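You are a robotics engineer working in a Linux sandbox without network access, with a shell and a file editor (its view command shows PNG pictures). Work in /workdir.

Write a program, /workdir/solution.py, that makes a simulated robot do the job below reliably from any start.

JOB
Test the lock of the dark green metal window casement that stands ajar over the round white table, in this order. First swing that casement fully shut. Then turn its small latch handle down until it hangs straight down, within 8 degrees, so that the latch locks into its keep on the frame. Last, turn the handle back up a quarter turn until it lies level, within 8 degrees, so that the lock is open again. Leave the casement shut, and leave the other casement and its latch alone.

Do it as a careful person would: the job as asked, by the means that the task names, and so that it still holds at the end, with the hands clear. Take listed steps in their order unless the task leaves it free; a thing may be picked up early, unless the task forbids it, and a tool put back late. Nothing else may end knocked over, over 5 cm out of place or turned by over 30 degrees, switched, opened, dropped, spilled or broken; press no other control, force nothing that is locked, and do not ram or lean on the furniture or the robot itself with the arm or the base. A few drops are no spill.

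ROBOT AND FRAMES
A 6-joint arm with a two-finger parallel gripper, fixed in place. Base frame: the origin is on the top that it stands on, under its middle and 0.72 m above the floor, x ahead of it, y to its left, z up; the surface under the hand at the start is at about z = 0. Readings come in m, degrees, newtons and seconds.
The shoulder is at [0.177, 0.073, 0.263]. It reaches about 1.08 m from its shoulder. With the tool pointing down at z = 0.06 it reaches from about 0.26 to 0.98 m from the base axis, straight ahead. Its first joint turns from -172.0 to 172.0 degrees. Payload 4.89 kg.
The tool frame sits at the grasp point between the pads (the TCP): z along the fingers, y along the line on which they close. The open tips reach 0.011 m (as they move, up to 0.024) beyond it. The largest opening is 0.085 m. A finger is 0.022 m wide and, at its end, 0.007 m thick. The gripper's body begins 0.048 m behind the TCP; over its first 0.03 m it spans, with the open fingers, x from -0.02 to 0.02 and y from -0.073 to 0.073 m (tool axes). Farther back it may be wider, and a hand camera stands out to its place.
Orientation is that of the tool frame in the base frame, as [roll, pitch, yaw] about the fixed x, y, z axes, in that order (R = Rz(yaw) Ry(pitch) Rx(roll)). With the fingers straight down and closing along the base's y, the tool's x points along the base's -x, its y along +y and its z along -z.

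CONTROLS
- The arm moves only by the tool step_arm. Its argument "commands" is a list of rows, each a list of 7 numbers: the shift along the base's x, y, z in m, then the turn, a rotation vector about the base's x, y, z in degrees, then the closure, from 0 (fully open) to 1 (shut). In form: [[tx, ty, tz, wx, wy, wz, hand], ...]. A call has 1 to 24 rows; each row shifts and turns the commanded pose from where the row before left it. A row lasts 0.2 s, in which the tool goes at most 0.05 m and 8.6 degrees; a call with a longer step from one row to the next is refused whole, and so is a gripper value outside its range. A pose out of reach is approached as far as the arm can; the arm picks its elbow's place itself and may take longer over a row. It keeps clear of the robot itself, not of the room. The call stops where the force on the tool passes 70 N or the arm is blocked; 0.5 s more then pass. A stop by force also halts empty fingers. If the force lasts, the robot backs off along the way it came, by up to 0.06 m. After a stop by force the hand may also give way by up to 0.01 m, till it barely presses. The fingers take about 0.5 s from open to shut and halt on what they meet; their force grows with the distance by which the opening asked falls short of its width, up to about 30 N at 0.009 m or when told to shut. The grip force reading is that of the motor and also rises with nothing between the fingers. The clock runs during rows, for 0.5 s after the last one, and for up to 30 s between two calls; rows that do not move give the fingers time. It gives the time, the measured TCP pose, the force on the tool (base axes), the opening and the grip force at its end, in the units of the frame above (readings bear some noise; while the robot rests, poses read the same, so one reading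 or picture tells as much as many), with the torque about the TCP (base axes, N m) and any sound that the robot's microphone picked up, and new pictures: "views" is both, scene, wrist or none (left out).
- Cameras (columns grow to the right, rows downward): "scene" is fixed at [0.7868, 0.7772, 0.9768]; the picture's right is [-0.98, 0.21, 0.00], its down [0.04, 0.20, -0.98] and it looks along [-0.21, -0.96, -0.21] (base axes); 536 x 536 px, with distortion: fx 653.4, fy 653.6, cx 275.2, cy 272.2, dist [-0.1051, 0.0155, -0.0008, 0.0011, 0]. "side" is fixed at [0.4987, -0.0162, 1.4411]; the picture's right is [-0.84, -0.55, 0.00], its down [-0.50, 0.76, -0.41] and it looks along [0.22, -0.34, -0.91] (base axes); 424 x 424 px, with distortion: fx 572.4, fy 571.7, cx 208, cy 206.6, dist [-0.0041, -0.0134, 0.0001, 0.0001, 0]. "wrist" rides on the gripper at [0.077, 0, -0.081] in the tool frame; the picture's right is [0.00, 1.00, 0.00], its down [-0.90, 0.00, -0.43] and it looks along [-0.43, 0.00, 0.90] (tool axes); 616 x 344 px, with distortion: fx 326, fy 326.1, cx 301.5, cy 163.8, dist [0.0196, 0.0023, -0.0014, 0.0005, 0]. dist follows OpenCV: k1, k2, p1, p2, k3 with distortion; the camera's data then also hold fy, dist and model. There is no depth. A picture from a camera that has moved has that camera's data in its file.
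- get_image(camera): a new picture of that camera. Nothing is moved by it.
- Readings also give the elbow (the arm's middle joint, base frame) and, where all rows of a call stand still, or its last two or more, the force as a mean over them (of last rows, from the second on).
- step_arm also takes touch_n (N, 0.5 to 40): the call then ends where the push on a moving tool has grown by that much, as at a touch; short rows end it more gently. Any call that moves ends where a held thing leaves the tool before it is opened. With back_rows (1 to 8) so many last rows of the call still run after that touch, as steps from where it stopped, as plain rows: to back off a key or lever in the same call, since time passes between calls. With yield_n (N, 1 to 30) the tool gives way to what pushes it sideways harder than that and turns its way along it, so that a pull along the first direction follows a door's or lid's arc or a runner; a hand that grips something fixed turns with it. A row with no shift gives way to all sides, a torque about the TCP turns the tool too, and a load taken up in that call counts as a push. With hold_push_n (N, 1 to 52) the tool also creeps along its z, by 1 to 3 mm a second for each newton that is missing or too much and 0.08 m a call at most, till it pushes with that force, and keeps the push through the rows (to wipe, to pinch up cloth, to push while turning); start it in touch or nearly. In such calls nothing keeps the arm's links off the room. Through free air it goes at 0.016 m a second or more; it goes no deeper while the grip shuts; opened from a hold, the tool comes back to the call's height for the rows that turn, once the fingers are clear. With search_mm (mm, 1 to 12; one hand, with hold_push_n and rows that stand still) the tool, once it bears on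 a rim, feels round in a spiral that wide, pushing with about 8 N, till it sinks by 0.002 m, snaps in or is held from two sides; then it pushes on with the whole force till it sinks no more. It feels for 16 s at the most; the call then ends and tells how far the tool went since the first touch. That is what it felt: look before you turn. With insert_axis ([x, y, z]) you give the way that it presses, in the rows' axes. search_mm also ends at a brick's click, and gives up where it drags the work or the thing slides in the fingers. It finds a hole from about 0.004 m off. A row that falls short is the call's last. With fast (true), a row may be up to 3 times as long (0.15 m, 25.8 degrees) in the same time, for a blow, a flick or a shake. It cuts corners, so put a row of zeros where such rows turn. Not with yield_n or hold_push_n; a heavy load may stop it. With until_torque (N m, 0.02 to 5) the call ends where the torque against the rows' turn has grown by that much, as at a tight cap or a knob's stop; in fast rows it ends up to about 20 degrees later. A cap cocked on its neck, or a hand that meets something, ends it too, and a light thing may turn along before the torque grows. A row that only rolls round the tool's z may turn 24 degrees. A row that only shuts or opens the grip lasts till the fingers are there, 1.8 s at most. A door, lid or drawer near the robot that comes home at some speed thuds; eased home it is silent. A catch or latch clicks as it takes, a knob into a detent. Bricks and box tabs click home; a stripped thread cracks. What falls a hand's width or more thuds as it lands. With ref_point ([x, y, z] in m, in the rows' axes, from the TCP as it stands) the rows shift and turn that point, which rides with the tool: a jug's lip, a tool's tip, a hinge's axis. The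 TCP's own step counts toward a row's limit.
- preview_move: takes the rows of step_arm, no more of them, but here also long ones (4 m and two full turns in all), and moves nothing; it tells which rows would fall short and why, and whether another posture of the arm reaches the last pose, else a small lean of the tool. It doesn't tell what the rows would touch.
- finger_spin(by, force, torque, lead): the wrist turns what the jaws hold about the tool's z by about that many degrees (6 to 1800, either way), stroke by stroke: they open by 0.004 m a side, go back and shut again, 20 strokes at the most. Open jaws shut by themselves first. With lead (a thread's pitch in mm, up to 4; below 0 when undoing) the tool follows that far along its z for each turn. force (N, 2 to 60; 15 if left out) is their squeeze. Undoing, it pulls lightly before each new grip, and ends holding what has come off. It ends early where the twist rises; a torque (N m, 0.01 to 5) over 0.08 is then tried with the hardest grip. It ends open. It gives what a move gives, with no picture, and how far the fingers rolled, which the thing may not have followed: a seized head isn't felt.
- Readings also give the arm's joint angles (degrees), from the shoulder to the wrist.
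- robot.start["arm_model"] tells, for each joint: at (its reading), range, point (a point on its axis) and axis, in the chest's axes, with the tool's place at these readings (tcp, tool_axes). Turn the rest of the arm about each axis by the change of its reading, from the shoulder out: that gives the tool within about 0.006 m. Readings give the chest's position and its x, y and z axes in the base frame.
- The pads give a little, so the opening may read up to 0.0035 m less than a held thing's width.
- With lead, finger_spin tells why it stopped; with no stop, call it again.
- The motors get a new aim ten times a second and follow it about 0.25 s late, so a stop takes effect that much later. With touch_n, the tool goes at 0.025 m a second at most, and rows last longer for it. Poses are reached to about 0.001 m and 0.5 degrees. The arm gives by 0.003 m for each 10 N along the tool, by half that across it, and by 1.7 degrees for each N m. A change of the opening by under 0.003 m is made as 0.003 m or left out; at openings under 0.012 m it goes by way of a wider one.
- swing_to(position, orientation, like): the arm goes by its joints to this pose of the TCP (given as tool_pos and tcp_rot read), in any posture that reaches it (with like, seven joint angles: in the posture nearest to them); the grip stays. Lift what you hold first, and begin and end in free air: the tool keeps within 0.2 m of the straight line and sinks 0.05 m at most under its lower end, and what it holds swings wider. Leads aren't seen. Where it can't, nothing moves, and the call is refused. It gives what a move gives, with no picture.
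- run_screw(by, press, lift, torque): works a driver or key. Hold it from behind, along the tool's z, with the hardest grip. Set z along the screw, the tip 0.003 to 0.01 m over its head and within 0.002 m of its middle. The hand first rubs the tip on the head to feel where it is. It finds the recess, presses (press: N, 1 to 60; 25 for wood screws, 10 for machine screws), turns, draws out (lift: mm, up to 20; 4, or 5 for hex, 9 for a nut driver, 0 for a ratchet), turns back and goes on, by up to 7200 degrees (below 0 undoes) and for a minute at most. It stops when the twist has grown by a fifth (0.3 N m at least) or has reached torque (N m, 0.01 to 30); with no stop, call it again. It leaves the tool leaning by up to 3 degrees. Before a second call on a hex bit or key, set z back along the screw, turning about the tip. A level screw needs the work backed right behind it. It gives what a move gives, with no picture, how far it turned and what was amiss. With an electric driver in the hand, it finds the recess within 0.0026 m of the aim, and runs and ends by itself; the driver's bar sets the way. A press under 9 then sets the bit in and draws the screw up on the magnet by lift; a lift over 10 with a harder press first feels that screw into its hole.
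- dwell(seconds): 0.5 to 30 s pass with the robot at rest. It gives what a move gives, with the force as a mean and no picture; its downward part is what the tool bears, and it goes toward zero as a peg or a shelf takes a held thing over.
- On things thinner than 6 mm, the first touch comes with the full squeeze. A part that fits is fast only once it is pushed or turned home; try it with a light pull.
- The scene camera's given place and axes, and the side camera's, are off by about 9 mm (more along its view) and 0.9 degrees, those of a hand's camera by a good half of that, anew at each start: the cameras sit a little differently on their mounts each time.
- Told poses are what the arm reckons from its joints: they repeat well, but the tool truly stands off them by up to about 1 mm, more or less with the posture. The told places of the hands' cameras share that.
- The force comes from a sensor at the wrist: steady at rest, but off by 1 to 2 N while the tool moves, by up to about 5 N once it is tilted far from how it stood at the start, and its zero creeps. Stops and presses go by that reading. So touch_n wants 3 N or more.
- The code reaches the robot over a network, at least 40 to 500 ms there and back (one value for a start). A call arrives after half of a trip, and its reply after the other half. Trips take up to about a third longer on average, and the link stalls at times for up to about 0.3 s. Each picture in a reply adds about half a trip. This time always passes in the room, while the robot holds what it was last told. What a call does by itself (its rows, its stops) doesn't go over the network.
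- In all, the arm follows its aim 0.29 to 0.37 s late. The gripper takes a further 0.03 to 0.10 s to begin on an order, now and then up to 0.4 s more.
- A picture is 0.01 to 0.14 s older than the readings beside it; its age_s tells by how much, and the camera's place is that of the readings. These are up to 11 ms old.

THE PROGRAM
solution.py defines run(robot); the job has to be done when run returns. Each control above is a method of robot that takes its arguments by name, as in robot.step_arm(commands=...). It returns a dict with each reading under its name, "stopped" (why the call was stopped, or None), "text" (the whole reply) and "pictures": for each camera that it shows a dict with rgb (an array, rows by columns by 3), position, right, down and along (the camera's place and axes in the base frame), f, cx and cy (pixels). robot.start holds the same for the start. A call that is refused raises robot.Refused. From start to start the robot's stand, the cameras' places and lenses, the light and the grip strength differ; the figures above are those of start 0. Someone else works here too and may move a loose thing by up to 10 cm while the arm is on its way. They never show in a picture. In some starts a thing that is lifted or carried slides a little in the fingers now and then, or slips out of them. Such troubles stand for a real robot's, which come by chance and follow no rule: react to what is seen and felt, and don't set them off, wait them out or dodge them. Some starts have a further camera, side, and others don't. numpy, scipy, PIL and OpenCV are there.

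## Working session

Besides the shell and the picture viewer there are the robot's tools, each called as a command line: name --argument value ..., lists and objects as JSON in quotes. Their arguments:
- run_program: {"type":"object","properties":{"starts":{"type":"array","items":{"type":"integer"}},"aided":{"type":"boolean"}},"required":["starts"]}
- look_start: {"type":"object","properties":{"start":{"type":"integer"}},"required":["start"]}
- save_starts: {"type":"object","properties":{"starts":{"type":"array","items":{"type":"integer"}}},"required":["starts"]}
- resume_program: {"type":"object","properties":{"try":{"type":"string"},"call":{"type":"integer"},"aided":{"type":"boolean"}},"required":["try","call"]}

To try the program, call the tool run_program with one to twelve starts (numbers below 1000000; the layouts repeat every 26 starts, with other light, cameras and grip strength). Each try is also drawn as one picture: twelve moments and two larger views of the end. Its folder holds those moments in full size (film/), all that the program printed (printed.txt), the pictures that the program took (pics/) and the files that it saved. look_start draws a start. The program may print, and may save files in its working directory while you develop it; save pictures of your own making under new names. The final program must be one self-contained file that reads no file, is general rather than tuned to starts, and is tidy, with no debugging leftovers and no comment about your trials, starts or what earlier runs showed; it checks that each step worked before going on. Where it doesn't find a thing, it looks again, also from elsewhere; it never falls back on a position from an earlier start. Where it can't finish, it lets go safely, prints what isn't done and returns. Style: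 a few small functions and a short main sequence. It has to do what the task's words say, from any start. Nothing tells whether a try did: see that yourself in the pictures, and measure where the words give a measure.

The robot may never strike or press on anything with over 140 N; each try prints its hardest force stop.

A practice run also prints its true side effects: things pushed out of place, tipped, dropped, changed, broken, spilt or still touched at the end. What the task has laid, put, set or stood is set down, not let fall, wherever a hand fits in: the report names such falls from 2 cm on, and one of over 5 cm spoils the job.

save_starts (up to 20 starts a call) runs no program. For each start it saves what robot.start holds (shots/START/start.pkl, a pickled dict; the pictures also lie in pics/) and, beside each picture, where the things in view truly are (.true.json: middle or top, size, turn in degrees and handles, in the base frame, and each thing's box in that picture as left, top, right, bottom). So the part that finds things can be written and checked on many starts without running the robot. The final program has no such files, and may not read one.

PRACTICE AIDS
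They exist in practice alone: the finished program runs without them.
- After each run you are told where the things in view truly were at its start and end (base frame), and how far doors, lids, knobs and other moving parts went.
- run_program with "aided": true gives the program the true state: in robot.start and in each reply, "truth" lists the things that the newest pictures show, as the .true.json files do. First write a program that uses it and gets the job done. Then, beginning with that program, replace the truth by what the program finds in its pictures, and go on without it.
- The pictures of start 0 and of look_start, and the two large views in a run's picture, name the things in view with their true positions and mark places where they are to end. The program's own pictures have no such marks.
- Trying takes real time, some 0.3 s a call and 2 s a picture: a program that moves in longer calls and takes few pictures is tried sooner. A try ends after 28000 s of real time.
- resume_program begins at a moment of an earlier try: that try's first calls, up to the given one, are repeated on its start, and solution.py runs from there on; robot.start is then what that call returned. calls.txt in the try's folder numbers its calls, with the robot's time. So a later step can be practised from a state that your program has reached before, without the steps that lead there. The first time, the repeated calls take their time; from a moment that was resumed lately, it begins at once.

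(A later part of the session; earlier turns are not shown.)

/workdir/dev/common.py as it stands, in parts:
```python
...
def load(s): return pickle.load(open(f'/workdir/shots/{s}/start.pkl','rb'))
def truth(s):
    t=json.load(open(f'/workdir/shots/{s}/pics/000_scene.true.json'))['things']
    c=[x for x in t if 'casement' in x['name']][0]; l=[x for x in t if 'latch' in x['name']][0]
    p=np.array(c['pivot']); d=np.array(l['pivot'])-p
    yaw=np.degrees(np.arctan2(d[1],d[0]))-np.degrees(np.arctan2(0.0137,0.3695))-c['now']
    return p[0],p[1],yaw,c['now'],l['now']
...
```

View /workdir/pics/z.png

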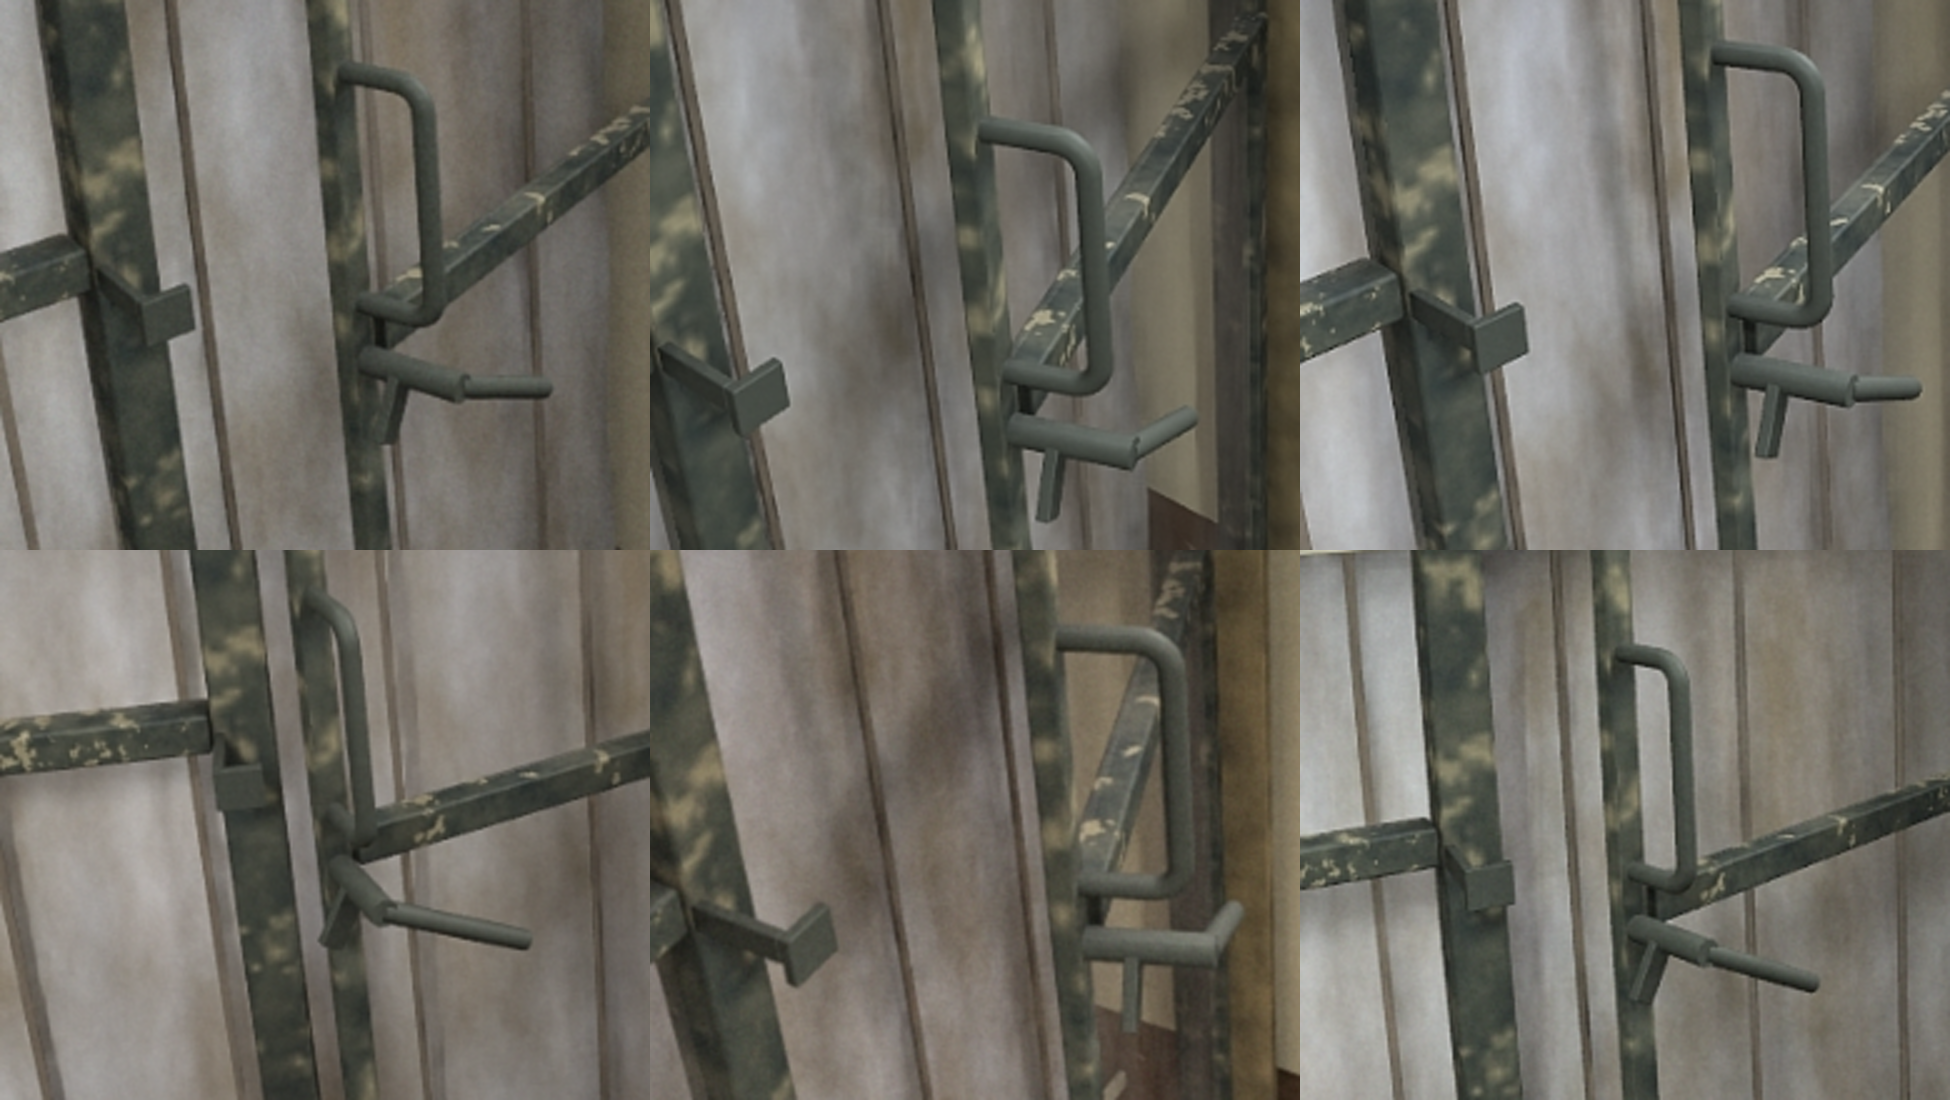

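```bash
cd /workdir; cat > dev/base.py <<'EOF'
import pickle
import numpy as np, cv2
from scipy.spatial.transform import Rotation as Rot
np.set_printoptions(precision=4,suppress=True,linewidth=200)
def rot(ax,a): return Rot.from_euler(ax,a,degrees=True).as_matrix()
class Arm:
    def __init__(s,robot):
        s.robot=robot; s.r=robot.start; s.m=robot.start.get('arm_model'); s.hand=0.; s.log=[]
        s.chest=np.array(robot.start['chest position'])
    def pose(s): return np.array(s.r['tool_pos']),Rot.from_euler('xyz',s.r['tcp_rot'],degrees=True).as_matrix()
    def fk(s,q):
        m=s.m; R=np.eye(3); t=np.zeros(3); pts=[]; axs=[]
        for a,p,q0,qi in zip(m['axis'],m['point'],m['at'],q):
            a=np.array(a,float);p=np.array(p,float)
            pts.append(R@p+t); axs.append(R@a)
            Ri=Rot.from_rotvec(a*np.radians(qi-q0)).as_matrix()
            t=R@(p-Ri@p)+t; R=R@Ri
        return R@np.array(m['tcp'])+t+s.chest, R@np.array(m['tool_axes']).T, np.array(pts)+s.chest, np.array(axs)
    def ik(s,p,R,q):
        q=np.array(q,float)
        for i in range(200):
            p0,R0,pts,axs=s.fk(q)
            e=np.r_[p-p0,0.3*Rot.from_matrix(R@R0.T).as_rotvec()]
            if np.linalg.norm(e)<1e-5: break
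            J=np.vstack([np.cross(axs,p0-pts).T,0.3*axs.T])
            dq=J.T@np.linalg.solve(J@J.T+1e-5*np.eye(6),e)
            dq*=min(1,0.15/np.abs(dq).max())
            q+=np.degrees(dq)
        return q,np.linalg.norm(e)
    def follow(s,poses,step=0.04,turn=7,**kw):
        p,R=s.pose(); rows=[]
        for p1,R1 in poses:
            w=Rot.from_matrix(R1@R.T).as_rotvec(degrees=True)
            n=int(max(np.linalg.norm(p1-p)/step,np.linalg.norm(w)/turn))+1
            rows+=[[*((p1-p)/n),*(w/n),s.hand]]*n; p,R=p1,R1
        for i in range(0,len(rows),24):
            s.r=s.robot.step_arm(commands=[[float(v) for v in r] for r in rows[i:i+24]],**kw)
            if s.r['stopped']: print('stopped',s.r['stopped']); break
        pm,Rm=s.pose()
        print('  err',(pm-p)*1000,Rot.from_matrix(Rm@R.T).as_rotvec(degrees=True),'q',s.r['joint angles'],'F',s.r['wrist_force'],s.r['wrist_torque'],'gap',s.r['finger_gap'],'t',s.r['time'])
        return s.r['stopped']
    def joints(s,*qs):
        q=np.array(s.r['joint angles']); poses=[]
        for q1 in qs:
            n=int(np.abs(q1-q).max()/5)+1
            poses+=[s.fk(q+(q1-q)*k/n)[:2] for k in range(1,n+1)]; q=q1
        return s.follow(poses,0.049,8.5)
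    def grip(s,h):
        s.hand=h; s.r=s.robot.step_arm(commands=[[0,0,0,0,0,0,h]])
    def snap(s,tag):
        r=s.robot.get_image(camera='wrist')
        pic=r['pictures']['wrist']
        s.log.append(dict(tag=tag,pic=pic,truth=r.get('truth'),pose=s.pose()))
        pickle.dump(s.log,open('log.pkl','wb'))
        return r
def true_window(t):
    c=[x for x in t if 'casement' in x['name']][0]; l=[x for x in t if 'latch' in x['name']][0]
    p=np.array(c['pivot']); d=np.array(l['pivot'])-p
    yaw=np.degrees(np.arctan2(d[1],d[0]))-np.degrees(np.arctan2(0.0137,0.3695))-c['now']
    return p[0],p[1],yaw,c['now'],l['now']
FACE=np.array([[1,0,0],[0,0,-1],[0,1,0.]])
def view_pose(target,dist,az,el,roll):
    """camera looks at target; az>0: camera on the hinge side; el>0: camera above; roll 0: tool x=+u, 90: up"""
    C=rot('z',az)@rot('x',el)@FACE@rot('z',roll)
    Rt=C@rot('y',25.5)
    cam=np.array(target)-dist*C[:,2]
    return cam-Rt@np.array([0.077,0,-0.081]),Rt
EOF
cat > dev/t3.py <<'EOF'
from common import load,truth
from base import *
class Rb: pass
for s in (0,2):
    r=Rb(); r.start=load(s); a=Arm(r); x,y,yaw,ang,l=truth(s); R=rot('z',yaw); o=np.array([x,y,0])
    for v in [((0.3,0.05,0.65),0.5,30,0,60),((0.3,0.05,0.65),0.5,30,20,60),((0.3,0.05,0.65),0.5,10,0,45),((0.3,0.05,0.65),0.5,0,0,0),((0.33,0.15,0.62),0.25,20,0,45),((0.33,0.15,0.62),0.25,50,0,45),((0.33,0.15,0.62),0.25,0,0,0),((0.33,0.15,0.62),0.25,20,30,60),((0.33,0.15,0.62),0.25,20,-20,0),((0.33,0.15,0.62),0.25,20,0,-60),((0.35,0.03,0.61),0.2,0,0,0),((0.35,0.03,0.61),0.2,30,0,0),((0.35,0.03,0.61),0.2,-20,0,0),((0.35,0.03,0.61),0.2,10,30,60)]:
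        p,Rt=view_pose(*v)
        q,e=a.ik(R@p+o,R@Rt,[-10+yaw,20,0,80,170,130,90]); pts=a.fk(q)[2]
        print(s,v,p.round(3),q.round(0),round(e,4),[(R.T@(pp-o)).round(2) for pp in pts[3:6]])
EOF
cd dev; python3 t3.py
```

```text
0 ((0.3, 0.05, 0.65), 0.5, 30, 0, 60) [0.088 0.382 0.62 ] [  3.   7.   0. 121. 250. 135. 123.] 0.0 [array([-0.32,  0.4 ,  0.69]), array([-0.01,  0.42,  0.44]), array([-0.01,  0.55,  0.44])]
0 ((0.3, 0.05, 0.65), 0.5, 30, 20, 60) [0.095 0.371 0.756] [  4. -11.   0. 106. 189. 142. 149.] 0.0 [array([-0.44,  0.4 ,  0.68]), array([-0.05,  0.42,  0.65]), array([-0.06,  0.55,  0.65])]
0 ((0.3, 0.05, 0.65), 0.5, 10, 0, 45) [0.208 0.434 0.626] [ 13.  30.   0.  81. 251. 156.  85.] 0.0 [array([-0.16,  0.45,  0.63]), array([0.2 , 0.53, 0.49]), array([0.17, 0.65, 0.49])]
0 ((0.3, 0.05, 0.65), 0.5, 0, 0, 0) [0.265 0.444 0.65 ] [ 14.  27.   0.  76. 194. 168.  90.] 0.0 [array([-0.18,  0.45,  0.64]), array([0.19, 0.54, 0.55]), array([0.16, 0.66, 0.55])]
0 ((0.33, 0.15, 0.62), 0.25, 20, 0, 45) [0.258 0.277 0.596] [ -9.  25.   0.  99. 237. 130. 116.] 0.0 [array([-0.19,  0.37,  0.65]), array([0.13, 0.33, 0.43]), array([0.15, 0.45, 0.43])]
0 ((0.33, 0.15, 0.62), 0.25, 50, 0, 45) [0.204 0.224 0.596] [-35.  10.   0. 121. 239.  77. 136.] 0.0 [array([-0.3 ,  0.36,  0.68]), array([-0.06,  0.19,  0.43]), array([0.01, 0.29, 0.43])]
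0 ((0.33, 0.15, 0.62), 0.25, 0, 0, 0) [0.295 0.294 0.62 ] [ -2.  25.   0.  84. 199. 153.  90.] 0.0 [array([-0.18,  0.4 ,  0.65]), array([0.19, 0.39, 0.52]), array([0.19, 0.51, 0.52])]
0 ((0.33, 0.15, 0.62), 0.25, 20, 30, 60) [0.266 0.275 0.666] [ -6.  12.   0.  90. 180. 141. 163.] 0.0 [array([-0.28,  0.39,  0.68]), array([0.1 , 0.35, 0.6 ]), array([0.12, 0.48, 0.6 ])]
0 ((0.33, 0.15, 0.62), 0.25, 20, -20, 0) [0.251 0.265 0.571] [-14.  23.   0. 108. 241. 118.  71.] 0.0 [array([-0.2 ,  0.36,  0.66]), array([0.09, 0.29, 0.4 ]), array([0.12, 0.41, 0.4 ])]
0 ((0.33, 0.15, 0.62), 0.25, 20, 0, -60) [0.265 0.279 0.65 ] [ -7.   7.   0.  88. 153. 135.  56.] 0.0 [array([-0.31,  0.39,  0.69]), array([0.07, 0.35, 0.66]), array([0.09, 0.47, 0.66])]
0 ((0.35, 0.03, 0.61), 0.2, 0, 0, 0) [0.315 0.124 0.61 ] [-19.  27.   0.  83. 200. 136.  90.] 0.0 [array([-0.18,  0.34,  0.64]), array([0.17, 0.22, 0.51]), array([0.21, 0.34, 0.51])]
0 ((0.35, 0.03, 0.61), 0.2, 30, 0, 0) [0.273 0.094 0.61 ] [-37.  13.   0. 103. 205.  87.  90.] 0.0 [array([-0.29,  0.34,  0.68]), array([-0.  ,  0.13,  0.51]), array([0.07, 0.23, 0.51])]
0 ((0.35, 0.03, 0.61), 0.2, -20, 0, 0) [0.35 0.13 0.61] [-13.  43.   0.  56. 189. 161.  90.] 0.0 [array([-0.08,  0.33,  0.57]), array([0.3 , 0.25, 0.51]), array([0.33, 0.37, 0.51])]
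0 ((0.35, 0.03, 0.61), 0.2, 10, 30, 60) [0.316 0.122 0.631] [-18.  24.   0.  79. 182. 139. 163.] 0.0 [array([-0.2 ,  0.35,  0.65]), array([0.17, 0.23, 0.56]), array([0.21, 0.35, 0.56])]
2 ((0.3, 0.05, 0.65), 0.5, 30, 0, 60) [0.088 0.382 0.62 ] [ 38.   6.   0. 123. 246. 126. 130.] 0.0 [array([-0.34,  0.45,  0.69]), array([-0.04,  0.41,  0.44]), array([-0.02,  0.54,  0.44])]
2 ((0.3, 0.05, 0.65), 0.5, 30, 20, 60) [0.095 0.371 0.756] [ 38. -12.   0. 106. 188. 131. 150.] 0.0 [array([-0.47,  0.47,  0.68]), array([-0.08,  0.42,  0.65]), array([-0.06,  0.55,  0.65])]
2 ((0.3, 0.05, 0.65), 0.5, 10, 0, 45) [0.208 0.434 0.626] [ 51.  28.   0.  86. 244. 152.  96.] 0.0 [array([-0.18,  0.48,  0.64]), array([0.17, 0.52, 0.47]), array([0.16, 0.64, 0.47])]
2 ((0.3, 0.05, 0.65), 0.5, 0, 0, 0) [0.265 0.444 0.65 ] [ 53.  26.   0.  78. 194. 162.  90.] 0.0 [array([-0.2 ,  0.48,  0.64]), array([0.18, 0.54, 0.55]), array([0.16, 0.66, 0.55])]
2 ((0.33, 0.15, 0.62), 0.25, 20, 0, 45) [0.258 0.277 0.596] [ 30.  26.   0.  97. 235. 124. 119.] 0.0 [array([-0.2 ,  0.41,  0.64]), array([0.12, 0.32, 0.43]), array([0.15, 0.45, 0.43])]
2 ((0.33, 0.15, 0.62), 0.25, 50, 0, 45) [0.204 0.224 0.596] [  4.  14.   0. 115. 238.  71. 138.] 0.0 [array([-0.3 ,  0.39,  0.68]), array([-0.07,  0.19,  0.43]), array([0.01, 0.29, 0.43])]
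2 ((0.33, 0.15, 0.62), 0.25, 0, 0, 0) [0.295 0.294 0.62 ] [ 38.  26.   0.  82. 198. 147.  90.] 0.0 [array([-0.19,  0.43,  0.64]), array([0.17, 0.39, 0.52]), array([0.19, 0.51, 0.52])]
2 ((0.33, 0.15, 0.62), 0.25, 20, 30, 60) [0.266 0.275 0.666] [ 33.  14.   0.  88. 181. 135. 162.] 0.0 [array([-0.28,  0.44,  0.68]), array([0.09, 0.36, 0.6 ]), array([0.12, 0.48, 0.6 ])]
2 ((0.33, 0.15, 0.62), 0.25, 20, -20, 0) [0.251 0.265 0.571] [ 25.  24.   0. 105. 239. 112.  74.] 0.0 [array([-0.21,  0.4 ,  0.65]), array([0.07, 0.29, 0.4 ]), array([0.11, 0.41, 0.4 ])]
2 ((0.33, 0.15, 0.62), 0.25, 20, 0, -60) [0.265 0.279 0.65 ] [ 32.   9.   0.  85. 155. 130.  52.] 0.0 [array([-0.32,  0.44,  0.68]), array([0.06, 0.35, 0.65]), array([0.09, 0.48, 0.65])]
2 ((0.35, 0.03, 0.61), 0.2, 0, 0, 0) [0.315 0.124 0.61 ] [ 22.  30.   0.  78. 198. 131.  90.] 0.0 [array([-0.18,  0.37,  0.63]), array([0.16, 0.23, 0.51]), array([0.21, 0.34, 0.51])]
2 ((0.35, 0.03, 0.61), 0.2, 30, 0, 0) [0.273 0.094 0.61 ] [  4.  18.   0.  96. 204.  83.  90.] 0.0 [array([-0.28,  0.37,  0.67]), array([-0.01,  0.14,  0.51]), array([0.07, 0.23, 0.51])]
2 ((0.35, 0.03, 0.61), 0.2, -20, 0, 0) [0.35 0.13 0.61] [ 28.  47.   0.  49. 186. 157.  90.] 0.0 [array([-0.08,  0.37,  0.55]), array([0.29, 0.25, 0.51]), array([0.33, 0.37, 0.51])]
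2 ((0.35, 0.03, 0.61), 0.2, 10, 30, 60) [0.316 0.122 0.631] [ 22.  28.   0.  73. 181. 134. 161.] 0.0 [array([-0.2 ,  0.38,  0.64]), array([0.16, 0.23, 0.56]), array([0.21, 0.35, 0.56])]
```

```bash
cd /workdir; cat > dev/ex1.py <<'EOF'

def run(robot):
    a=Arm(robot); x,y,yaw,ang,lev=true_window(robot.start['truth']); R=rot('z',yaw); o=np.array([x,y,0])
    W=lambda p,Rt:(R@p+o,R@Rt)
    def goto(p,Rt):
        q,e=a.ik(*W(p,Rt),a.r['joint angles']); print('goto',p,q.round(0),round(e,4)); a.joints(q)
    p,Rt=view_pose((0.3,0.05,0.65),0.5,30,0,0)
    q,e=a.ik(*W(p,Rt),[yaw,20,0,80,170,130,90]); print(q,e)
    q0=np.array(robot.start['joint angles']); q1=q0.copy(); q1[0]=q[0]+10; q1[6]=q[6]/2
    a.joints(q1,q); a.snap('far0')
    for v in [((0.3,0.05,0.65),0.5,20,25,0),((0.3,0.05,0.45),0.5,20,20,0),((0.3,0.05,0.9),0.5,20,-20,0),((0.3,0.05,0.65),0.5,10,0,45),((0.3,0.05,0.65),0.5,5,0,0),((0.33,0.15,0.62),0.25,20,0,0),((0.33,0.15,0.62),0.25,40,0,0),((0.33,0.15,0.62),0.25,-5,0,0),((0.33,0.15,0.62),0.25,20,30,30),((0.33,0.15,0.62),0.25,20,-20,0),((0.33,0.15,0.62),0.25,20,0,-60)]:
        goto(*view_pose(*v)); a.snap(str(v))
    def on(ang,p,Rt=FACE): return rot('z',ang)@np.array(p),rot('z',ang)@Rt
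    T=FACE@rot('y',10)
    a.hand=1.
    goto(*on(ang,(0.3704,0.12,0.695),T)); r=a.snap('prepush'); print(r['text'])
    a.follow([W(*on(ang,(0.3704,0.065,0.695),T))],step=0.02); a.snap('prepush2')
    a.follow([W(*on(ang,(0.3704,0.045,0.695),T))],step=0.004,touch_n=3); print(a.r['text']); r=a.snap('touch'); print(r['truth'])
    for t in (15,10,5,2,0,-1,-2):
        st=a.follow([W(*on(t,(0.3704,0.0282+0.005+0.024,0.695),T))],step=0.005,touch_n=12); print(a.r['text']); r=a.snap(f'push{t}'); print(t,[(k['name'],k['now']) for k in r['truth']], R.T@(a.pose()[0]-o))
        if st: break
    a.follow([W(*on(0,(0.3704,0.14,0.695),T))],step=0.02); r=a.snap('after'); print(r['truth'])
    a.hand=0.
    for v in [((0.35,0.03,0.61),0.2,0,0,0),((0.35,0.03,0.61),0.2,-20,0,0),((0.35,0.03,0.61),0.2,10,30,60),((0.35,0.03,0.61),0.2,10,-20,0),((0.35,0.03,0.61),0.2,0,0,-60),((0.35,0.03,0.61),0.16,0,0,0),((0.35,0.03,0.61),0.3,25,0,0),((0.3,0.03,0.65),0.5,5,0,0)]:
        goto(*view_pose(*v)); a.snap(str(v))
EOF
cat dev/base.py dev/ex1.py > solution.py
```

```text
(no output)
```

run_program --starts '[0]' --aided true

```text
start 0: the program ran to its end; ended at 97 s after 64 calls; force stops 0; side effects: none; picture: runs/003_start0/film.png
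truly, at the start (base frame, m): near window casement middle [0.609, -0.347, 0.629], turned to 19.8 degrees (shut 0.0, open 50.0); near window latch middle [0.751, -0.252, 0.599], turned to 60.0 degrees (shut 0.0, open 90.0)
truly, at the end (base frame, m): near window casement middle [0.614, -0.413, 0.629], turned to -0.0 degrees (shut 0.0, open 50.0); near window latch middle [0.779, -0.372, 0.599], turned to 59.9 degrees (shut 0.0, open 90.0)
truly, parts that move: near window casement turns from 0 (shut) to 50 (open) degrees: 19.8 at the start, -0 to 19.8 on the way, -0 at the end; near window latch turns from 0 (shut) to 90 (open) degrees: 60 at the start, 59.9 to 60 on the way, 59.9 at the end; far window latch turns from 0 (shut) to 90 (open) degrees: 0 at the start, 0 to 0 on the way, 0 at the end
r window latch', 59.9), ('far window latch', 0.0)] [0.3712 0.0564 0.6944]
  err [-0.4168 -0.4556  0.2   ] [-0.3127  0.0472 -0.2929] q [-12.5, 42.9, 0.0, 44.1, 177.7, 157.8, 89.2] F [1.5, 1.3, 3.4] [0.43, 0.07, -0.12] gap 0.0 t 69.1
[{'name': 'near window casement', 'centre': [0.614, -0.413, 0.629], 'handles': [[0.794, -0.366, 0.695]], 'moves': 'turns', 'axis': [0.0, 0.0, 1.0], 'pivot': [0.424, -0.394, 0.28], 'now': -0.0, 'shut_open': [0.0, 50.0]}, {'name': 'near window latch', 'centre': [0.779, -0.372, 0.599], 'handles': [[0.746, -0.358, 0.582]], 'moves': 'turns', 'axis': [0.0, 1.0, 0.0], 'pivot': [0.794, -0.38, 0.61], 'now': 59.9, 'shut_open': [0.0, 90.0]}]
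goto [0.3154 0.1237 0.61  ] [-19.  27.   0.  83. 200. 136.  90.] 0.0
  err [-0.2861 -0.0029 -0.1994] [ 0.0386 -0.3139 -0.0934] q [-18.5, 27.0, 0.0, 82.7, 199.9, 136.1, 90.2] F [1.0, 1.3, 3.7] [0.41, 0.21, -0.07] gap 0.0851 t 71.7
goto [0.3495 0.1299 0.61  ] [-13.  43.   0.  56. 189. 161.  90.] 0.0
  err [-8.5373 -9.0894  3.0001] [-0.2294  0.1658  7.3072] q [-15.1, 37.3, 0.0, 65.8, 193.5, 152.1, 89.5] F [0.9, 2.1, 3.6] [0.43, 0.12, -0.08] gap 0.0851 t 73.9
goto [0.3162 0.1217 0.6309] [-18.  24.   0.  79. 182. 139. 163.] 0.0
  err [0.1372 0.229  0.6002] [-0.1352 -0.0688  0.0071] q [-18.0, 24.1, 0.0, 78.7, 181.8, 138.9, 162.5] F [0.9, 1.2, 3.4] [0.36, 0.19, -0.08] gap 0.0851 t 77.9
goto [0.3006 0.1107 0.5779] [-25.  32.   0.  91. 233. 116.  72.] 0.0
  err [-0.2149 -0.4007 -0.5382] [ 0.164  -0.0911 -0.3481] q [-25.1, 32.1, 0.0, 91.0, 233.3, 116.9, 71.8] F [0.4, 0.9, 3.6] [0.35, 0.26, 0.03] gap 0.0851 t 82.7
goto [0.3327 0.1237 0.64  ] [-17.  25.   0.  65. 141. 144.  66.] 0.0
  err [-0.4001  0.4986  0.3123] [-0.0171 -0.1726  0.2215] q [-16.6, 24.6, 0.0, 65.0, 141.0, 143.3, 65.4] F [1.5, 1.2, 2.8] [0.26, 0.15, -0.13] gap 0.0851 t 87.7
goto [0.3154 0.0837 0.61  ] [-22.  28.   0.  82. 199. 132.  90.] 0.0
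  err [ 0.0202 -0.2061  0.4008] [0.1375 0.1765 0.1066] q [-22.4, 27.4, 0.0, 81.7, 198.8, 132.0, 90.1] F [0.9, 1.1, 3.8] [0.4, 0.21, -0.07] gap 0.0851 t 91.1
goto [0.2367 0.191  0.61  ] [-26.   6.   0. 111. 207. 104.  90.] 0.0
  err [ 0.4416  0.4742 -0.6003] [-0.0137  0.1408  0.1068] q [-25.5, 6.0, 0.0, 110.6, 206.6, 104.0, 89.9] F [-0.2, 0.1, 2.6] [0.14, 0.27, 0.13] gap 0.0851 t 93.3
goto [0.2312 0.4192 0.65  ] [ 12.  19.   0.  89. 197. 161.  90.] 0.0
  err [ 14.4648 -41.0939  -4.3997] [ 0.1379 -0.0317  3.107 ] q [6.1, 16.5, 0.0, 92.0, 198.3, 152.5, 90.3] F [0.6, 0.8, 3.2] [0.3, 0.22, -0.02] gap 0.0851 t 96.5
```

```bash
cd /workdir; ls runs/003_start0 runs/003_start0/pics | head -60; cut -c1-260 runs/003_start0/printed.txt | head -170
```

```text
runs/003_start0:
calls.txt
film
film.png
log.pkl
pics
printed.txt
solution.py

runs/003_start0/pics:
000_scene.json
000_scene.png
000_side.json
000_side.png
000_wrist.json
000_wrist.png
006_wrist.json
006_wrist.png
009_wrist.json
009_wrist.png
011_wrist.json
011_wrist.png
014_wrist.json
014_wrist.png
016_wrist.json
016_wrist.png
018_wrist.json
018_wrist.png
021_wrist.json
021_wrist.png
023_wrist.json
023_wrist.png
026_wrist.json
026_wrist.png
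028_wrist.json
028_wrist.png
031_wrist.json
031_wrist.png
033_wrist.json
033_wrist.png
036_wrist.json
036_wrist.png
038_wrist.json
038_wrist.png
040_wrist.json
040_wrist.png
043_wrist.json
043_wrist.png
045_wrist.json
045_wrist.png
047_wrist.json
047_wrist.png
050_wrist.json
050_wrist.png
052_wrist.json
052_wrist.png
054_wrist.json
054_wrist.png
056_wrist.json
056_wrist.png
[ -4.2152 -20.2787   0.     126.8433 196.5597 120.2932  90.0035] 1.4555837422712772e-09
  err [-0.1858  0.1327  0.1   ] [-0.139  -0.0259  0.107 ] q [-4.3, -20.4, 0.0, 126.9, 196.6, 120.1, 89.9] F [-0.3, 0.5, 2.4] [0.11, 0.26, 0.08] gap 0.0851 t 13.6
goto [0.1454 0.3735 0.8164] [ -1. -10.   0.  79. 130. 128. 120.] 0.0
  err [-0.3551  0.131  -0.7012] [ 0.2084  0.1727 -0.1213] q [-0.7, -9.8, 0.0, 78.9, 129.8, 127.8, 120.4] F [-0.1, 0.4, 2.0] [0.09, 0.14, 0.04] gap 0.0851 t 17.4
goto [0.1409 0.3858 0.5847] [  3. -10.   0. 117. 172. 133. 116.] 0.0
  err [0.2391 0.378  1.1326] [-0.2508 -0.2898  0.1075] q [2.6, -10.0, 0.0, 116.8, 172.5, 132.9, 116.1] F [0.1, 0.6, 2.9] [0.17, 0.25, 0.04] gap 0.0851 t 20.2
goto [0.1409 0.3858 0.7653] [  3.   0.   0. 103. 218. 133.  64.] 0.0
  err [-0.1609 -0.422  -0.5325] [ 0.1791  0.0796 -0.2628] q [2.6, 0.5, 0.0, 102.4, 217.8, 133.3, 63.6] F [-0.1, 0.8, 2.1] [0.13, 0.21, 0.05] gap 0.0851 t 23.4
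goto [0.2075 0.4335 0.6255] [ 13.  30.   0.  81. 251. 156.  85.] 0.0
  err [ -8.566  -11.2826  37.2855] [-5.2355  6.1462  0.0513] q [11.1, 25.3, 0.0, 84.8, 245.3, 152.4, 82.0] F [0.8, 0.9, 3.5] [0.36, 0.19, -0.01] gap 0.0851 t 25.6
goto [0.2312 0.4392 0.65  ] [ 14.  20.   0.  87. 197. 163.  90.] 0.0
  err [-32.3397 -17.0972  12.8005] [  1.1317 -38.2136   6.3583] q [11.1, 25.3, 0.0, 84.8, 245.2, 152.4, 82.0] F [0.6, 0.9, 3.3] [0.33, 0.19, 0.01] gap 0.0851 t 26.8
goto [0.2483 0.2732 0.62  ] [-11.   9.   0. 106. 205. 123.  90.] 0.0
  err [-0.531  -0.0994 -0.1   ] [-0.0713  0.0701  0.0069] q [-11.3, 8.8, 0.0, 105.9, 204.7, 123.2, 89.9] F [-0.1, 0.8, 3.0] [0.2, 0.27, 0.04] gap 0.0851 t 29.7
goto [0.2111 0.2379 0.62  ] [-31.  -3.   0. 118. 205.  84.  90.] 0.0
  err [ 0.193   0.3715 -0.0996] [-0.2158 -0.2311 -0.1929] q [-30.6, -2.6, 0.0, 118.1, 205.9, 84.0, 89.9] F [-0.9, -0.4, 1.9] [0.02, 0.22, 0.22] gap 0.0851 t 32.3
goto [0.308  0.2962 0.62  ] [ -0.  30.   0.  77. 197. 159.  90.] 0.0
  err [  1.1388 -18.3714   5.1003] [0.5546 0.2292 3.9068] q [-3.0, 26.6, 0.0, 80.6, 195.9, 152.5, 91.1] F [0.9, 1.2, 3.6] [0.4, 0.21, -0.06] gap 0.0851 t 36.3
goto [0.2563 0.2649 0.6769] [-12.   3.   0.  93. 167. 124. 140.] 0.0
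  err [ 0.0905 -0.2207 -0.177 ] [-0.2259 -0.0098 -0.3091] q [-11.4, 3.2, 0.0, 93.0, 167.6, 124.8, 139.7] F [0.6, 0.7, 2.4] [0.17, 0.21, -0.02] gap 0.0851 t 39.3
goto [0.2513 0.2651 0.5708] [-14.  23.   0. 108. 241. 118.  71.] 0.0
  err [-0.2939  0.147  -0.1362] [-0.1041 -0.0548 -0.1186] q [-13.7, 22.6, 0.0, 107.6, 240.8, 117.9, 71.2] F [-0.1, 0.1, 3.2] [0.19, 0.32, 0.14] gap 0.0851 t 43.3
goto [0.2646 0.2792 0.65  ] [ -7.   7.   0.  88. 153. 135.  56.] 0.0
  err [-0.1014  0.1808 -0.1884] [ 0.1538  0.0556 -0.291 ] q [-7.0, 6.6, 0.0, 87.6, 152.1, 135.2, 56.7] F [0.5, 0.8, 2.9] [0.24, 0.2, -0.01] gap 0.0851 t 47.9
goto [0.3079 0.2384 0.695 ] [ -8.  21.   0.  79. 190. 142.  90.] 0.0
  err [-0.1764  0.0614  0.    ] [ 0.0999 -0.1733  0.3068] q [-8.4, 20.6, 0.0, 79.0, 189.6, 141.4, 90.2] F [0.3, 2.0, 3.2] [0.32, 0.22, -0.07] gap 0.0 t 50.5
taken
  err [ 0.1933 -0.3866 -0.1   ] [-0.3222  0.1618 -0.2926] q [-13.3, 23.4, 0.0, 75.3, 189.1, 137.3, 89.4] F [0.3, 1.4, 3.3] [0.33, 0.24, -0.03] gap 0.0 t 52.1
  err [ 0.0208  0.7318 -0.1   ] [ 0.1365 -0.0368  0.207 ] q [-15.0, 23.9, 0.0, 74.3, 188.1, 134.9, 90.2] F [0.0, 4.0, 3.4] [0.37, 0.25, -0.03] gap 0.0 t 54.0
time: 54.0
tool_pos: [0.7573, -0.2255, 0.6949]
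tcp_rot: [90.1, -0.1, 30.0]
wrist_force: [0.0, 4.0, 3.4]
wrist_torque: [0.37, 0.25, -0.03]
finger_gap: 0.0
gripper_force: 21.6
joint angles: [-15.0, 23.9, 0.0, 74.3, 188.1, 134.9, 90.2]
elbow: [0.228, -0.0381, 0.652]
joints allow a turn about the tool's z of: [80.0, -260.0]
chest position: [0.0001, -0.0, 0.2629]
chest axes: [[1.0, 0.0, 0.0], [0.0, 1.0, 0.0], [0.0, 0.0, 1.0]]
[{'name': 'near window casement', 'centre': [0.61, -0.353, 0.629], 'handles': [[0.767, -0.252, 0.695]], 'moves': 'turns', 'axis': [0.0, 0.0, 1.0], 'pivot': [0.424, -0.394, 0.28], 'now': 18.2, 'shut_open': [0.0, 50.0]}, {'name': 'near window latch', 'centre': [
  err [-0.5926  0.2236  0.1   ] [0.1812 0.0847 0.1069] q [-15.0, 27.9, 0.0, 68.3, 185.9, 139.9, 90.3] F [-1.4, 3.1, 3.4] [0.34, 0.2, -0.1] gap 0.0 t 55.8
time: 55.8
tool_pos: [0.7664, -0.2427, 0.6951]
tcp_rot: [90.2, 0.0, 25.1]
wrist_force: [-1.4, 3.1, 3.4]
wrist_torque: [0.34, 0.2, -0.1]
finger_gap: 0.0
gripper_force: 21.9
joint angles: [-15.0, 27.9, 0.0, 68.3, 185.9, 139.9, 90.3]
elbow: [0.2539, -0.0449, 0.6389]
joints allow a turn about the tool's z of: [80.0, -260.0]
chest position: [0.0001, -0.0, 0.2629]
chest axes: [[1.0, 0.0, 0.0], [0.0, 1.0, 0.0], [0.0, 0.0, 1.0]]
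15 [('near window casement', 15.2), ('near window latch', 60.0)] [0.3424 0.1513 0.6951]
  err [ 0.4454 -0.6077  0.1   ] [-0.094  -0.034  -0.1931] q [-16.3, 33.3, 0.0, 60.1, 183.5, 143.9, 89.9] F [-0.3, 3.8, 3.1] [0.38, 0.17, -0.05] gap 0.0 t 58.2
time: 58.2
tool_pos: [0.7793, -0.274, 0.6951]
tcp_rot: [89.9, 0.0, 19.8]
wrist_force: [-0.3, 3.8, 3.1]
wrist_torque: [0.38, 0.17, -0.05]
finger_gap: 0.0
gripper_force: 22.2
joint angles: [-16.3, 33.3, 0.0, 60.1, 183.5, 143.9, 89.9]
elbow: [0.2859, -0.0592, 0.6179]
joints allow a turn about the tool's z of: [80.0, -260.0]
chest position: [0.0001, -0.0, 0.2629]
chest axes: [[1.0, 0.0, 0.0], [0.0, 1.0, 0.0], [0.0, 0.0, 1.0]]
10 [('near window casement', 10.0), ('near window latch', 60.0)] [0.3553 0.12   0.6951]
  err [-0.5159  0.3788  0.2   ] [-0.     -0.      0.3069] q [-17.7, 38.1, 0.0, 52.3, 180.3, 147.1, 90.0] F [1.0, 4.3, 3.8] [0.4, 0.16, -0.07] gap 0.0 t 60.6
time: 60.6
tool_pos: [0.7875, -0.3044, 0.6952]
tcp_rot: [90.0, 0.0, 15.3]
wrist_force: [1.0, 4.3, 3.8]
wrist_torque: [0.4, 0.16, -0.07]
finger_gap: 0.0
gripper_force: 22.2
joint angles: [-17.7, 38.1, 0.0, 52.3, 180.3, 147.1, 90.0]
elbow: [0.312, -0.073, 0.598]
joints allow a turn about the tool's z of: [80.0, -260.0]
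chest position: [0.0001, -0.0, 0.2629]
chest axes: [[1.0, 0.0, 0.0], [0.0, 1.0, 0.0], [0.0, 0.0, 1.0]]
5 [('near window casement', 5.2), ('near window latch', 60.0), ('far window latch', 0.0)] [0.3635 0.0896 0.6952]
  err [-0.0865 -0.3478  0.3   ] [-0.355   0.2323 -0.3923] q [-18.5, 42.1, 0.0, 45.5, 178.3, 149.9, 89.2] F [1.3, 3.8, 3.0] [0.45, 0.09, -0.06] gap 0.0 t 62.6
time: 62.6
tool_pos: [0.7921, -0.3243, 0.6953]
tcp_rot: [89.7, 0.3, 11.6]
wrist_force: [1.3, 3.8, 3.0]
wrist_torque: [0.45, 0.09, -0.06]
finger_gap: 0.0
gripper_force: 22.5
joint angles: [-18.5, 42.1, 0.0, 45.5, 178.3, 149.9, 89.2]
elbow: [0.3329, -0.0841, 0.5779]
joints allow a turn about the tool's z of: [80.0, -260.0]
chest position: [0.0001, -0.0, 0.2629]
chest axes: [[1.0, 0.0, 0.0], [0.0, 1.0, 0.0], [0.0, 0.0, 1.0]]
2 [('near window casement', 2.1), ('near window latch', 59.9), ('far window latch', 0.0)] [0.3681 0.0697 0.6953]
  err [ 0.6931  0.2444 -0.4   ] [ 0.0691 -0.394  -0.0931] q [-19.1, 44.2, 0.0, 41.9, 176.1, 151.0, 90.4] F [0.4, 4.4, 3.2] [0.5, 0.11, -0.17] gap 0.0 t 64.2
time: 64.2
tool_pos: [0.7951, -0.3366, 0.6946]
tcp_rot: [90.0, -0.4, 9.9]
wrist_force: [0.4, 4.4, 3.2]
wrist_torque: [0.5, 0.11, -0.17]
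finger_gap: 0.0
gripper_force: 22.2
joint angles: [-19.1, 44.2, 0.0, 41.9, 176.1, 151.0, 90.4]
elbow: [0.342, -0.09, 0.5681]
joints allow a turn about the tool's z of: [80.0, -260.0]
chest position: [0.0001, -0.0, 0.2629]
chest axes: [[1.0, 0.0, 0.0], [0.0, 1.0, 0.0], [0.0, 0.0, 1.0]]
0 [('near window casement', 0.1), ('near window latch', 59.9), ('far window latch', 0.0)] [0.3711 0.0574 0.6946]
  err [ 0.0521  5.8176 -0.4   ] [0.1974 0.0323 0.6069] q [-19.1, 44.4, 0.0, 41.3, 175.4, 151.3, 90.4] F [0.7, 16.0, 3.6] [0.49, 0.05, -0.11] gap 0.0 t 65.6
time: 65.6
tool_pos: [0.7954, -0.3375, 0.6946]
tcp_rot: [90.2, 0.0, 9.6]
wrist_force: [0.7, 16.0, 3.6]
wrist_torque: [0.49, 0.05, -0.11]
finger_gap: 0.0
gripper_force: 19.7
joint angles: [-19.1, 44.4, 0.0, 41.3, 175.4, 151.3, 90.4]
elbow: [0.3429, -0.0911, 0.5669]
joints allow a turn about the tool's z of: [80.0, -260.0]
chest position: [0.0001, 0.0001, 0.2629]
chest axes: [[1.0, 0.0, 0.0], [0.0, 1.0, -0.0003], [0.0, 0.0003, 1.0]]
-1 [('near window casement', -0.0), ('near window latch', 59.9), ('far window latch', 0.0)] [0.3714 0.0565 0.6946]
stopped stopped in row 3: the force on the tool changed by as much as was asked; the commanded pose now lies on the row's line, as far along as the tool got
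  err [-0.9759 12.2063 -0.6   ] [0.3958 0.0577 0.6069] q [-18.9, 45.1, 0.0, 40.1, 174.4, 152.4, 90.7] F [1.9, 4.2, 3.8] [0.4, 0.08, -0.11] gap 0.0 t 67.1
time: 67.1
tool_pos: [0.7952, -0.3376, 0.6944]
tcp_rot: [90.4, 0.0, 8.6]
wrist_force: [1.9, 4.2, 3.8]
wrist_torque: [0.4, 0.08, -0.11]
finger_gap: 0.0
gripper_force: 21.8
joint angles: [-18.9, 45.1, 0.0, 40.1, 174.4, 152.4, 90.7]
elbow: [0.347, -0.0909, 0.5631]
joints allow a turn about the tool's z of: [80.0, -260.0]
chest position: [0.0001, -0.0, 0.2629]
chest axes: [[1.0, -0.0002, 0.0], [0.0002, 1.0, 0.0], [0.0, 0.0, 1.0]]
stopped in row 3: the force on the tool changed by as much as was asked; the commanded pose now lies on the row's line, as far along as the tool got
-2 [('near window casement', -0.0), ('near window latch', 59.9), ('far window latch', 0.0)] [0.3712 0.0564 0.6944]
  err [-0.4168 -0.4556  0.2   ] [-0.3127  0.0472 -0.2929] q [-12.5, 42.9, 0.0, 44.1, 177.7, 157.8, 89.2] F [1.5, 1.3, 3.4] [0.43, 0.07, -0.12] gap 0.0 t 69.1
[{'name': 'near window casement', 'centre': [0.614, -0.413, 0.629], 'handles': [[0.794, -0.366, 0.695]], 'moves': 'turns', 'axis': [0.0, 0.0, 1.0], 'pivot': [0.424, -0.394, 0.28], 'now': -0.0, 'shut_open': [0.0, 50.0]}, {'name': 'near window latch', 'centre': 
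goto [0.3154 0.1237 0.61  ] [-19.  27.   0.  83. 200. 136.  90.] 0.0
  err [-0.2861 -0.0029 -0.1994] [ 0.0386 -0.3139 -0.0934] q [-18.5, 27.0, 0.0, 82.7, 199.9, 136.1, 90.2] F [1.0, 1.3, 3.7] [0.41, 0.21, -0.07] gap 0.0851 t 71.7
goto [0.3495 0.1299 0.61  ] [-13.  43.   0.  56. 189. 161.  90.] 0.0
  err [-8.5373 -9.0894  3.0001] [-0.2294  0.1658  7.3072] q [-15.1, 37.3, 0.0, 65.8, 193.5, 152.1, 89.5] F [0.9, 2.1, 3.6] [0.43, 0.12, -0.08] gap 0.0851 t 73.9
goto [0.3162 0.1217 0.6309] [-18.  24.   0.  79. 182. 139. 163.] 0.0
  err [0.1372 0.229  0.6002] [-0.1352 -0.0688  0.0071] q [-18.0, 24.1, 0.0, 78.7, 181.8, 138.9, 162.5] F [0.9, 1.2, 3.4] [0.36, 0.19, -0.08] gap 0.0851 t 77.9
goto [0.3006 0.1107 0.5779] [-25.  32.   0.  91. 233. 116.  72.] 0.0
  err [-0.2149 -0.4007 -0.5382] [ 0.164  -0.0911 -0.3481] q [-25.1, 32.1, 0.0, 91.0, 233.3, 116.9, 71.8] F [0.4, 0.9, 3.6] [0.35, 0.26, 0.03] gap 0.0851 t 82.7
goto [0.3327 0.1237 0.64  ] [-17.  25.   0.  65. 141. 144.  66.] 0.0
  err [-0.4001  0.4986  0.3123] [-0.0171 -0.1726  0.2215] q [-16.6, 24.6, 0.0, 65.0, 141.0, 143.3, 65.4] F [1.5, 1.2, 2.8] [0.26, 0.15, -0.13] gap 0.0851 t 87.7
goto [0.3154 0.0837 0.61  ] [-22.  28.   0.  82. 199. 132.  90.] 0.0
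  err [ 0.0202 -0.2061  0.4008] [0.1375 0.1765 0.1066] q [-22.4, 27.4, 0.0, 81.7, 198.8, 132.0, 90.1] F [0.9, 1.1, 3.8] [0.4, 0.21, -0.07] gap 0.0851 t 91.1
goto [0.2367 0.191  0.61  ] [-26.   6.   0. 111. 207. 104.  90.] 0.0
  err [ 0.4416  0.4742 -0.6003] [-0.0137  0.1408  0.1068] q [-25.5, 6.0, 0.0, 110.6, 206.6, 104.0, 89.9] F [-0.2, 0.1, 2.6] [0.14, 0.27, 0.13] gap 0.0851 t 93.3
goto [0.2312 0.4192 0.65  ] [ 12.  19.   0.  89. 197. 161.  90.] 0.0
  err [ 14.4648 -41.0939  -4.3997] [ 0.1379 -0.0317  3.107 ] q [6.1, 16.5, 0.0, 92.0, 198.3, 152.5, 90.3] F [0.6, 0.8, 3.2] [0.3, 0.22, -0.02] gap 0.0851 t 96.5
```

View /workdir/runs/003_start0/film.png

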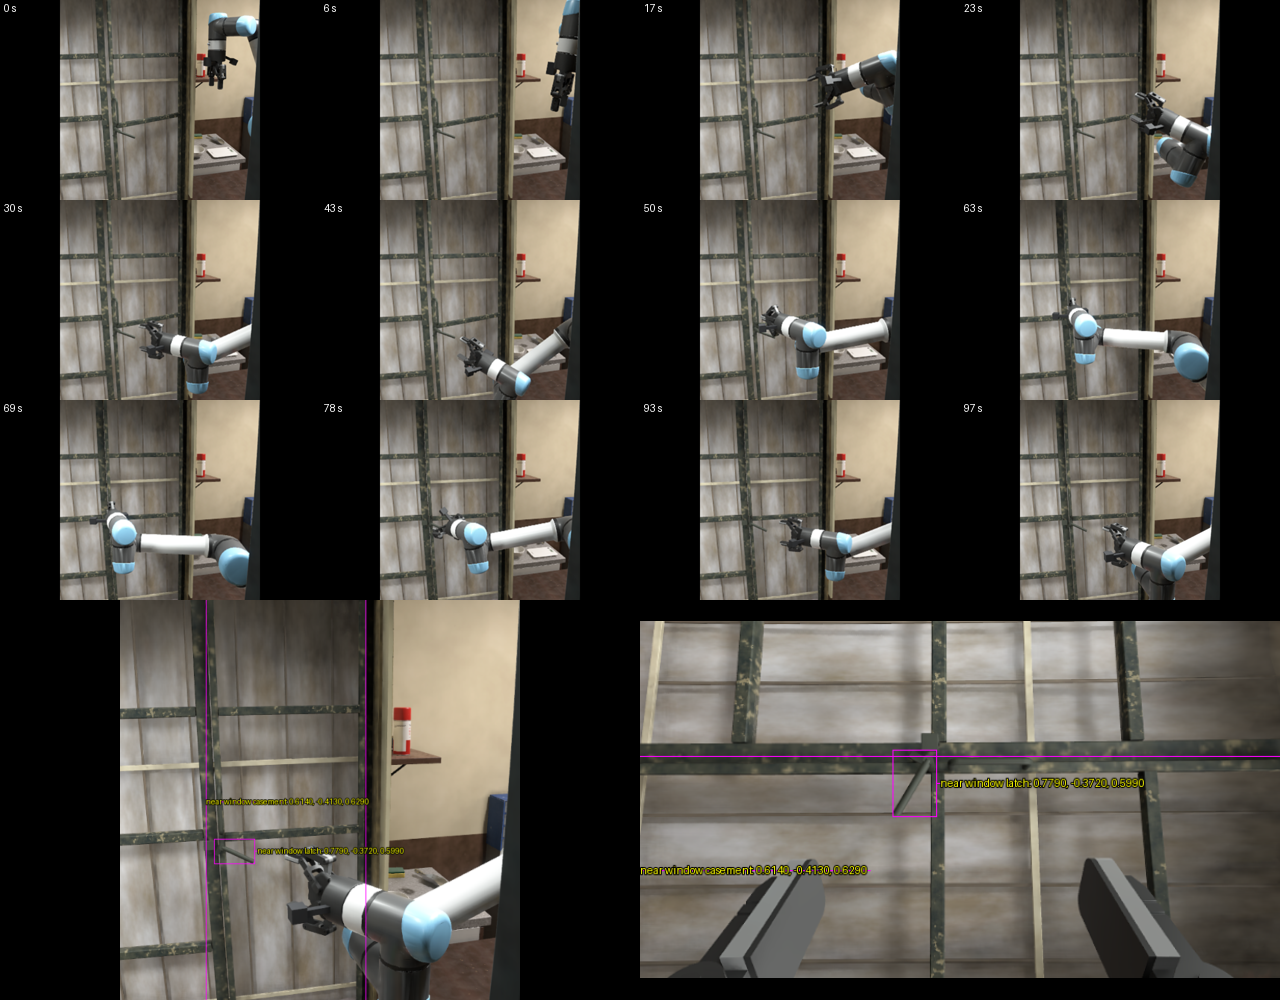

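```bash
cd /workdir; sed -n 12,22p runs/003_start0/calls.txt | cut -c1-300; python3 -c "
import pickle,cv2,numpy as np
L=pickle.load(open('runs/003_start0/log.pkl','rb'))
ims=[]
for i,e in enumerate(L):
    im=np.ascontiguousarray(e['pic']['rgb'][...,::-1]); cv2.putText(im,str(i),(5,25),0,0.9,(0,255,255),2); ims.append(im); print(i,e['tag'],e['pic']['age_s'])
sel=[0,1,2,3,4,6,7,8,9,10,11,12]
cv2.imwrite('pics/z.png',np.vstack([np.hstack([ims[k] for k in sel[i:i+3]]) for i in range(0,12,3)]))
sel=[14,19,22,23,24,25,26,27,28,29,30,17]
cv2.imwrite('pics/z2.png',np.vstack([np.hstack([ims[k] for k in sel[i:i+3]]) for i in range(0,12,3)]))
"
```

```text
12 25.7 s get_image
13 26.8 s step_arm
14 26.9 s get_image
15 29.7 s step_arm
16 29.8 s get_image
17 32.3 s step_arm
18 32.4 s get_image
19 36.3 s step_arm
20 36.4 s get_image
21 39.3 s step_arm
22 39.4 s get_image
0 far0 0.115
1 ((0.3, 0.05, 0.65), 0.5, 20, 25, 0) 0.113
2 ((0.3, 0.05, 0.45), 0.5, 20, 20, 0) 0.102
3 ((0.3, 0.05, 0.9), 0.5, 20, -20, 0) 0.101
4 ((0.3, 0.05, 0.65), 0.5, 10, 0, 45) 0.114
5 ((0.3, 0.05, 0.65), 0.5, 5, 0, 0) 0.103
6 ((0.33, 0.15, 0.62), 0.25, 20, 0, 0) 0.119
7 ((0.33, 0.15, 0.62), 0.25, 40, 0, 0) 0.108
8 ((0.33, 0.15, 0.62), 0.25, -5, 0, 0) 0.096
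9 ((0.33, 0.15, 0.62), 0.25, 20, 30, 30) 0.118
10 ((0.33, 0.15, 0.62), 0.25, 20, -20, 0) 0.093
11 ((0.33, 0.15, 0.62), 0.25, 20, 0, -60) 0.115
12 prepush 0.114
13 prepush2 0.103
14 touch 0.093
15 push15 0.115
16 push10 0.104
17 push5 0.124
18 push2 0.103
19 push0 0.092
20 push-1 0.125
21 push-2 0.098
22 after 0.097
23 ((0.35, 0.03, 0.61), 0.2, 0, 0, 0) 0.093
24 ((0.35, 0.03, 0.61), 0.2, -20, 0, 0) 0.125
25 ((0.35, 0.03, 0.61), 0.2, 10, 30, 60) 0.124
26 ((0.35, 0.03, 0.61), 0.2, 10, -20, 0) 0.099
27 ((0.35, 0.03, 0.61), 0.2, 0, 0, -60) 0.1
28 ((0.35, 0.03, 0.61), 0.16, 0, 0, 0) 0.109
29 ((0.35, 0.03, 0.61), 0.3, 25, 0, 0) 0.098
30 ((0.3, 0.03, 0.65), 0.5, 5, 0, 0) 0.097
```

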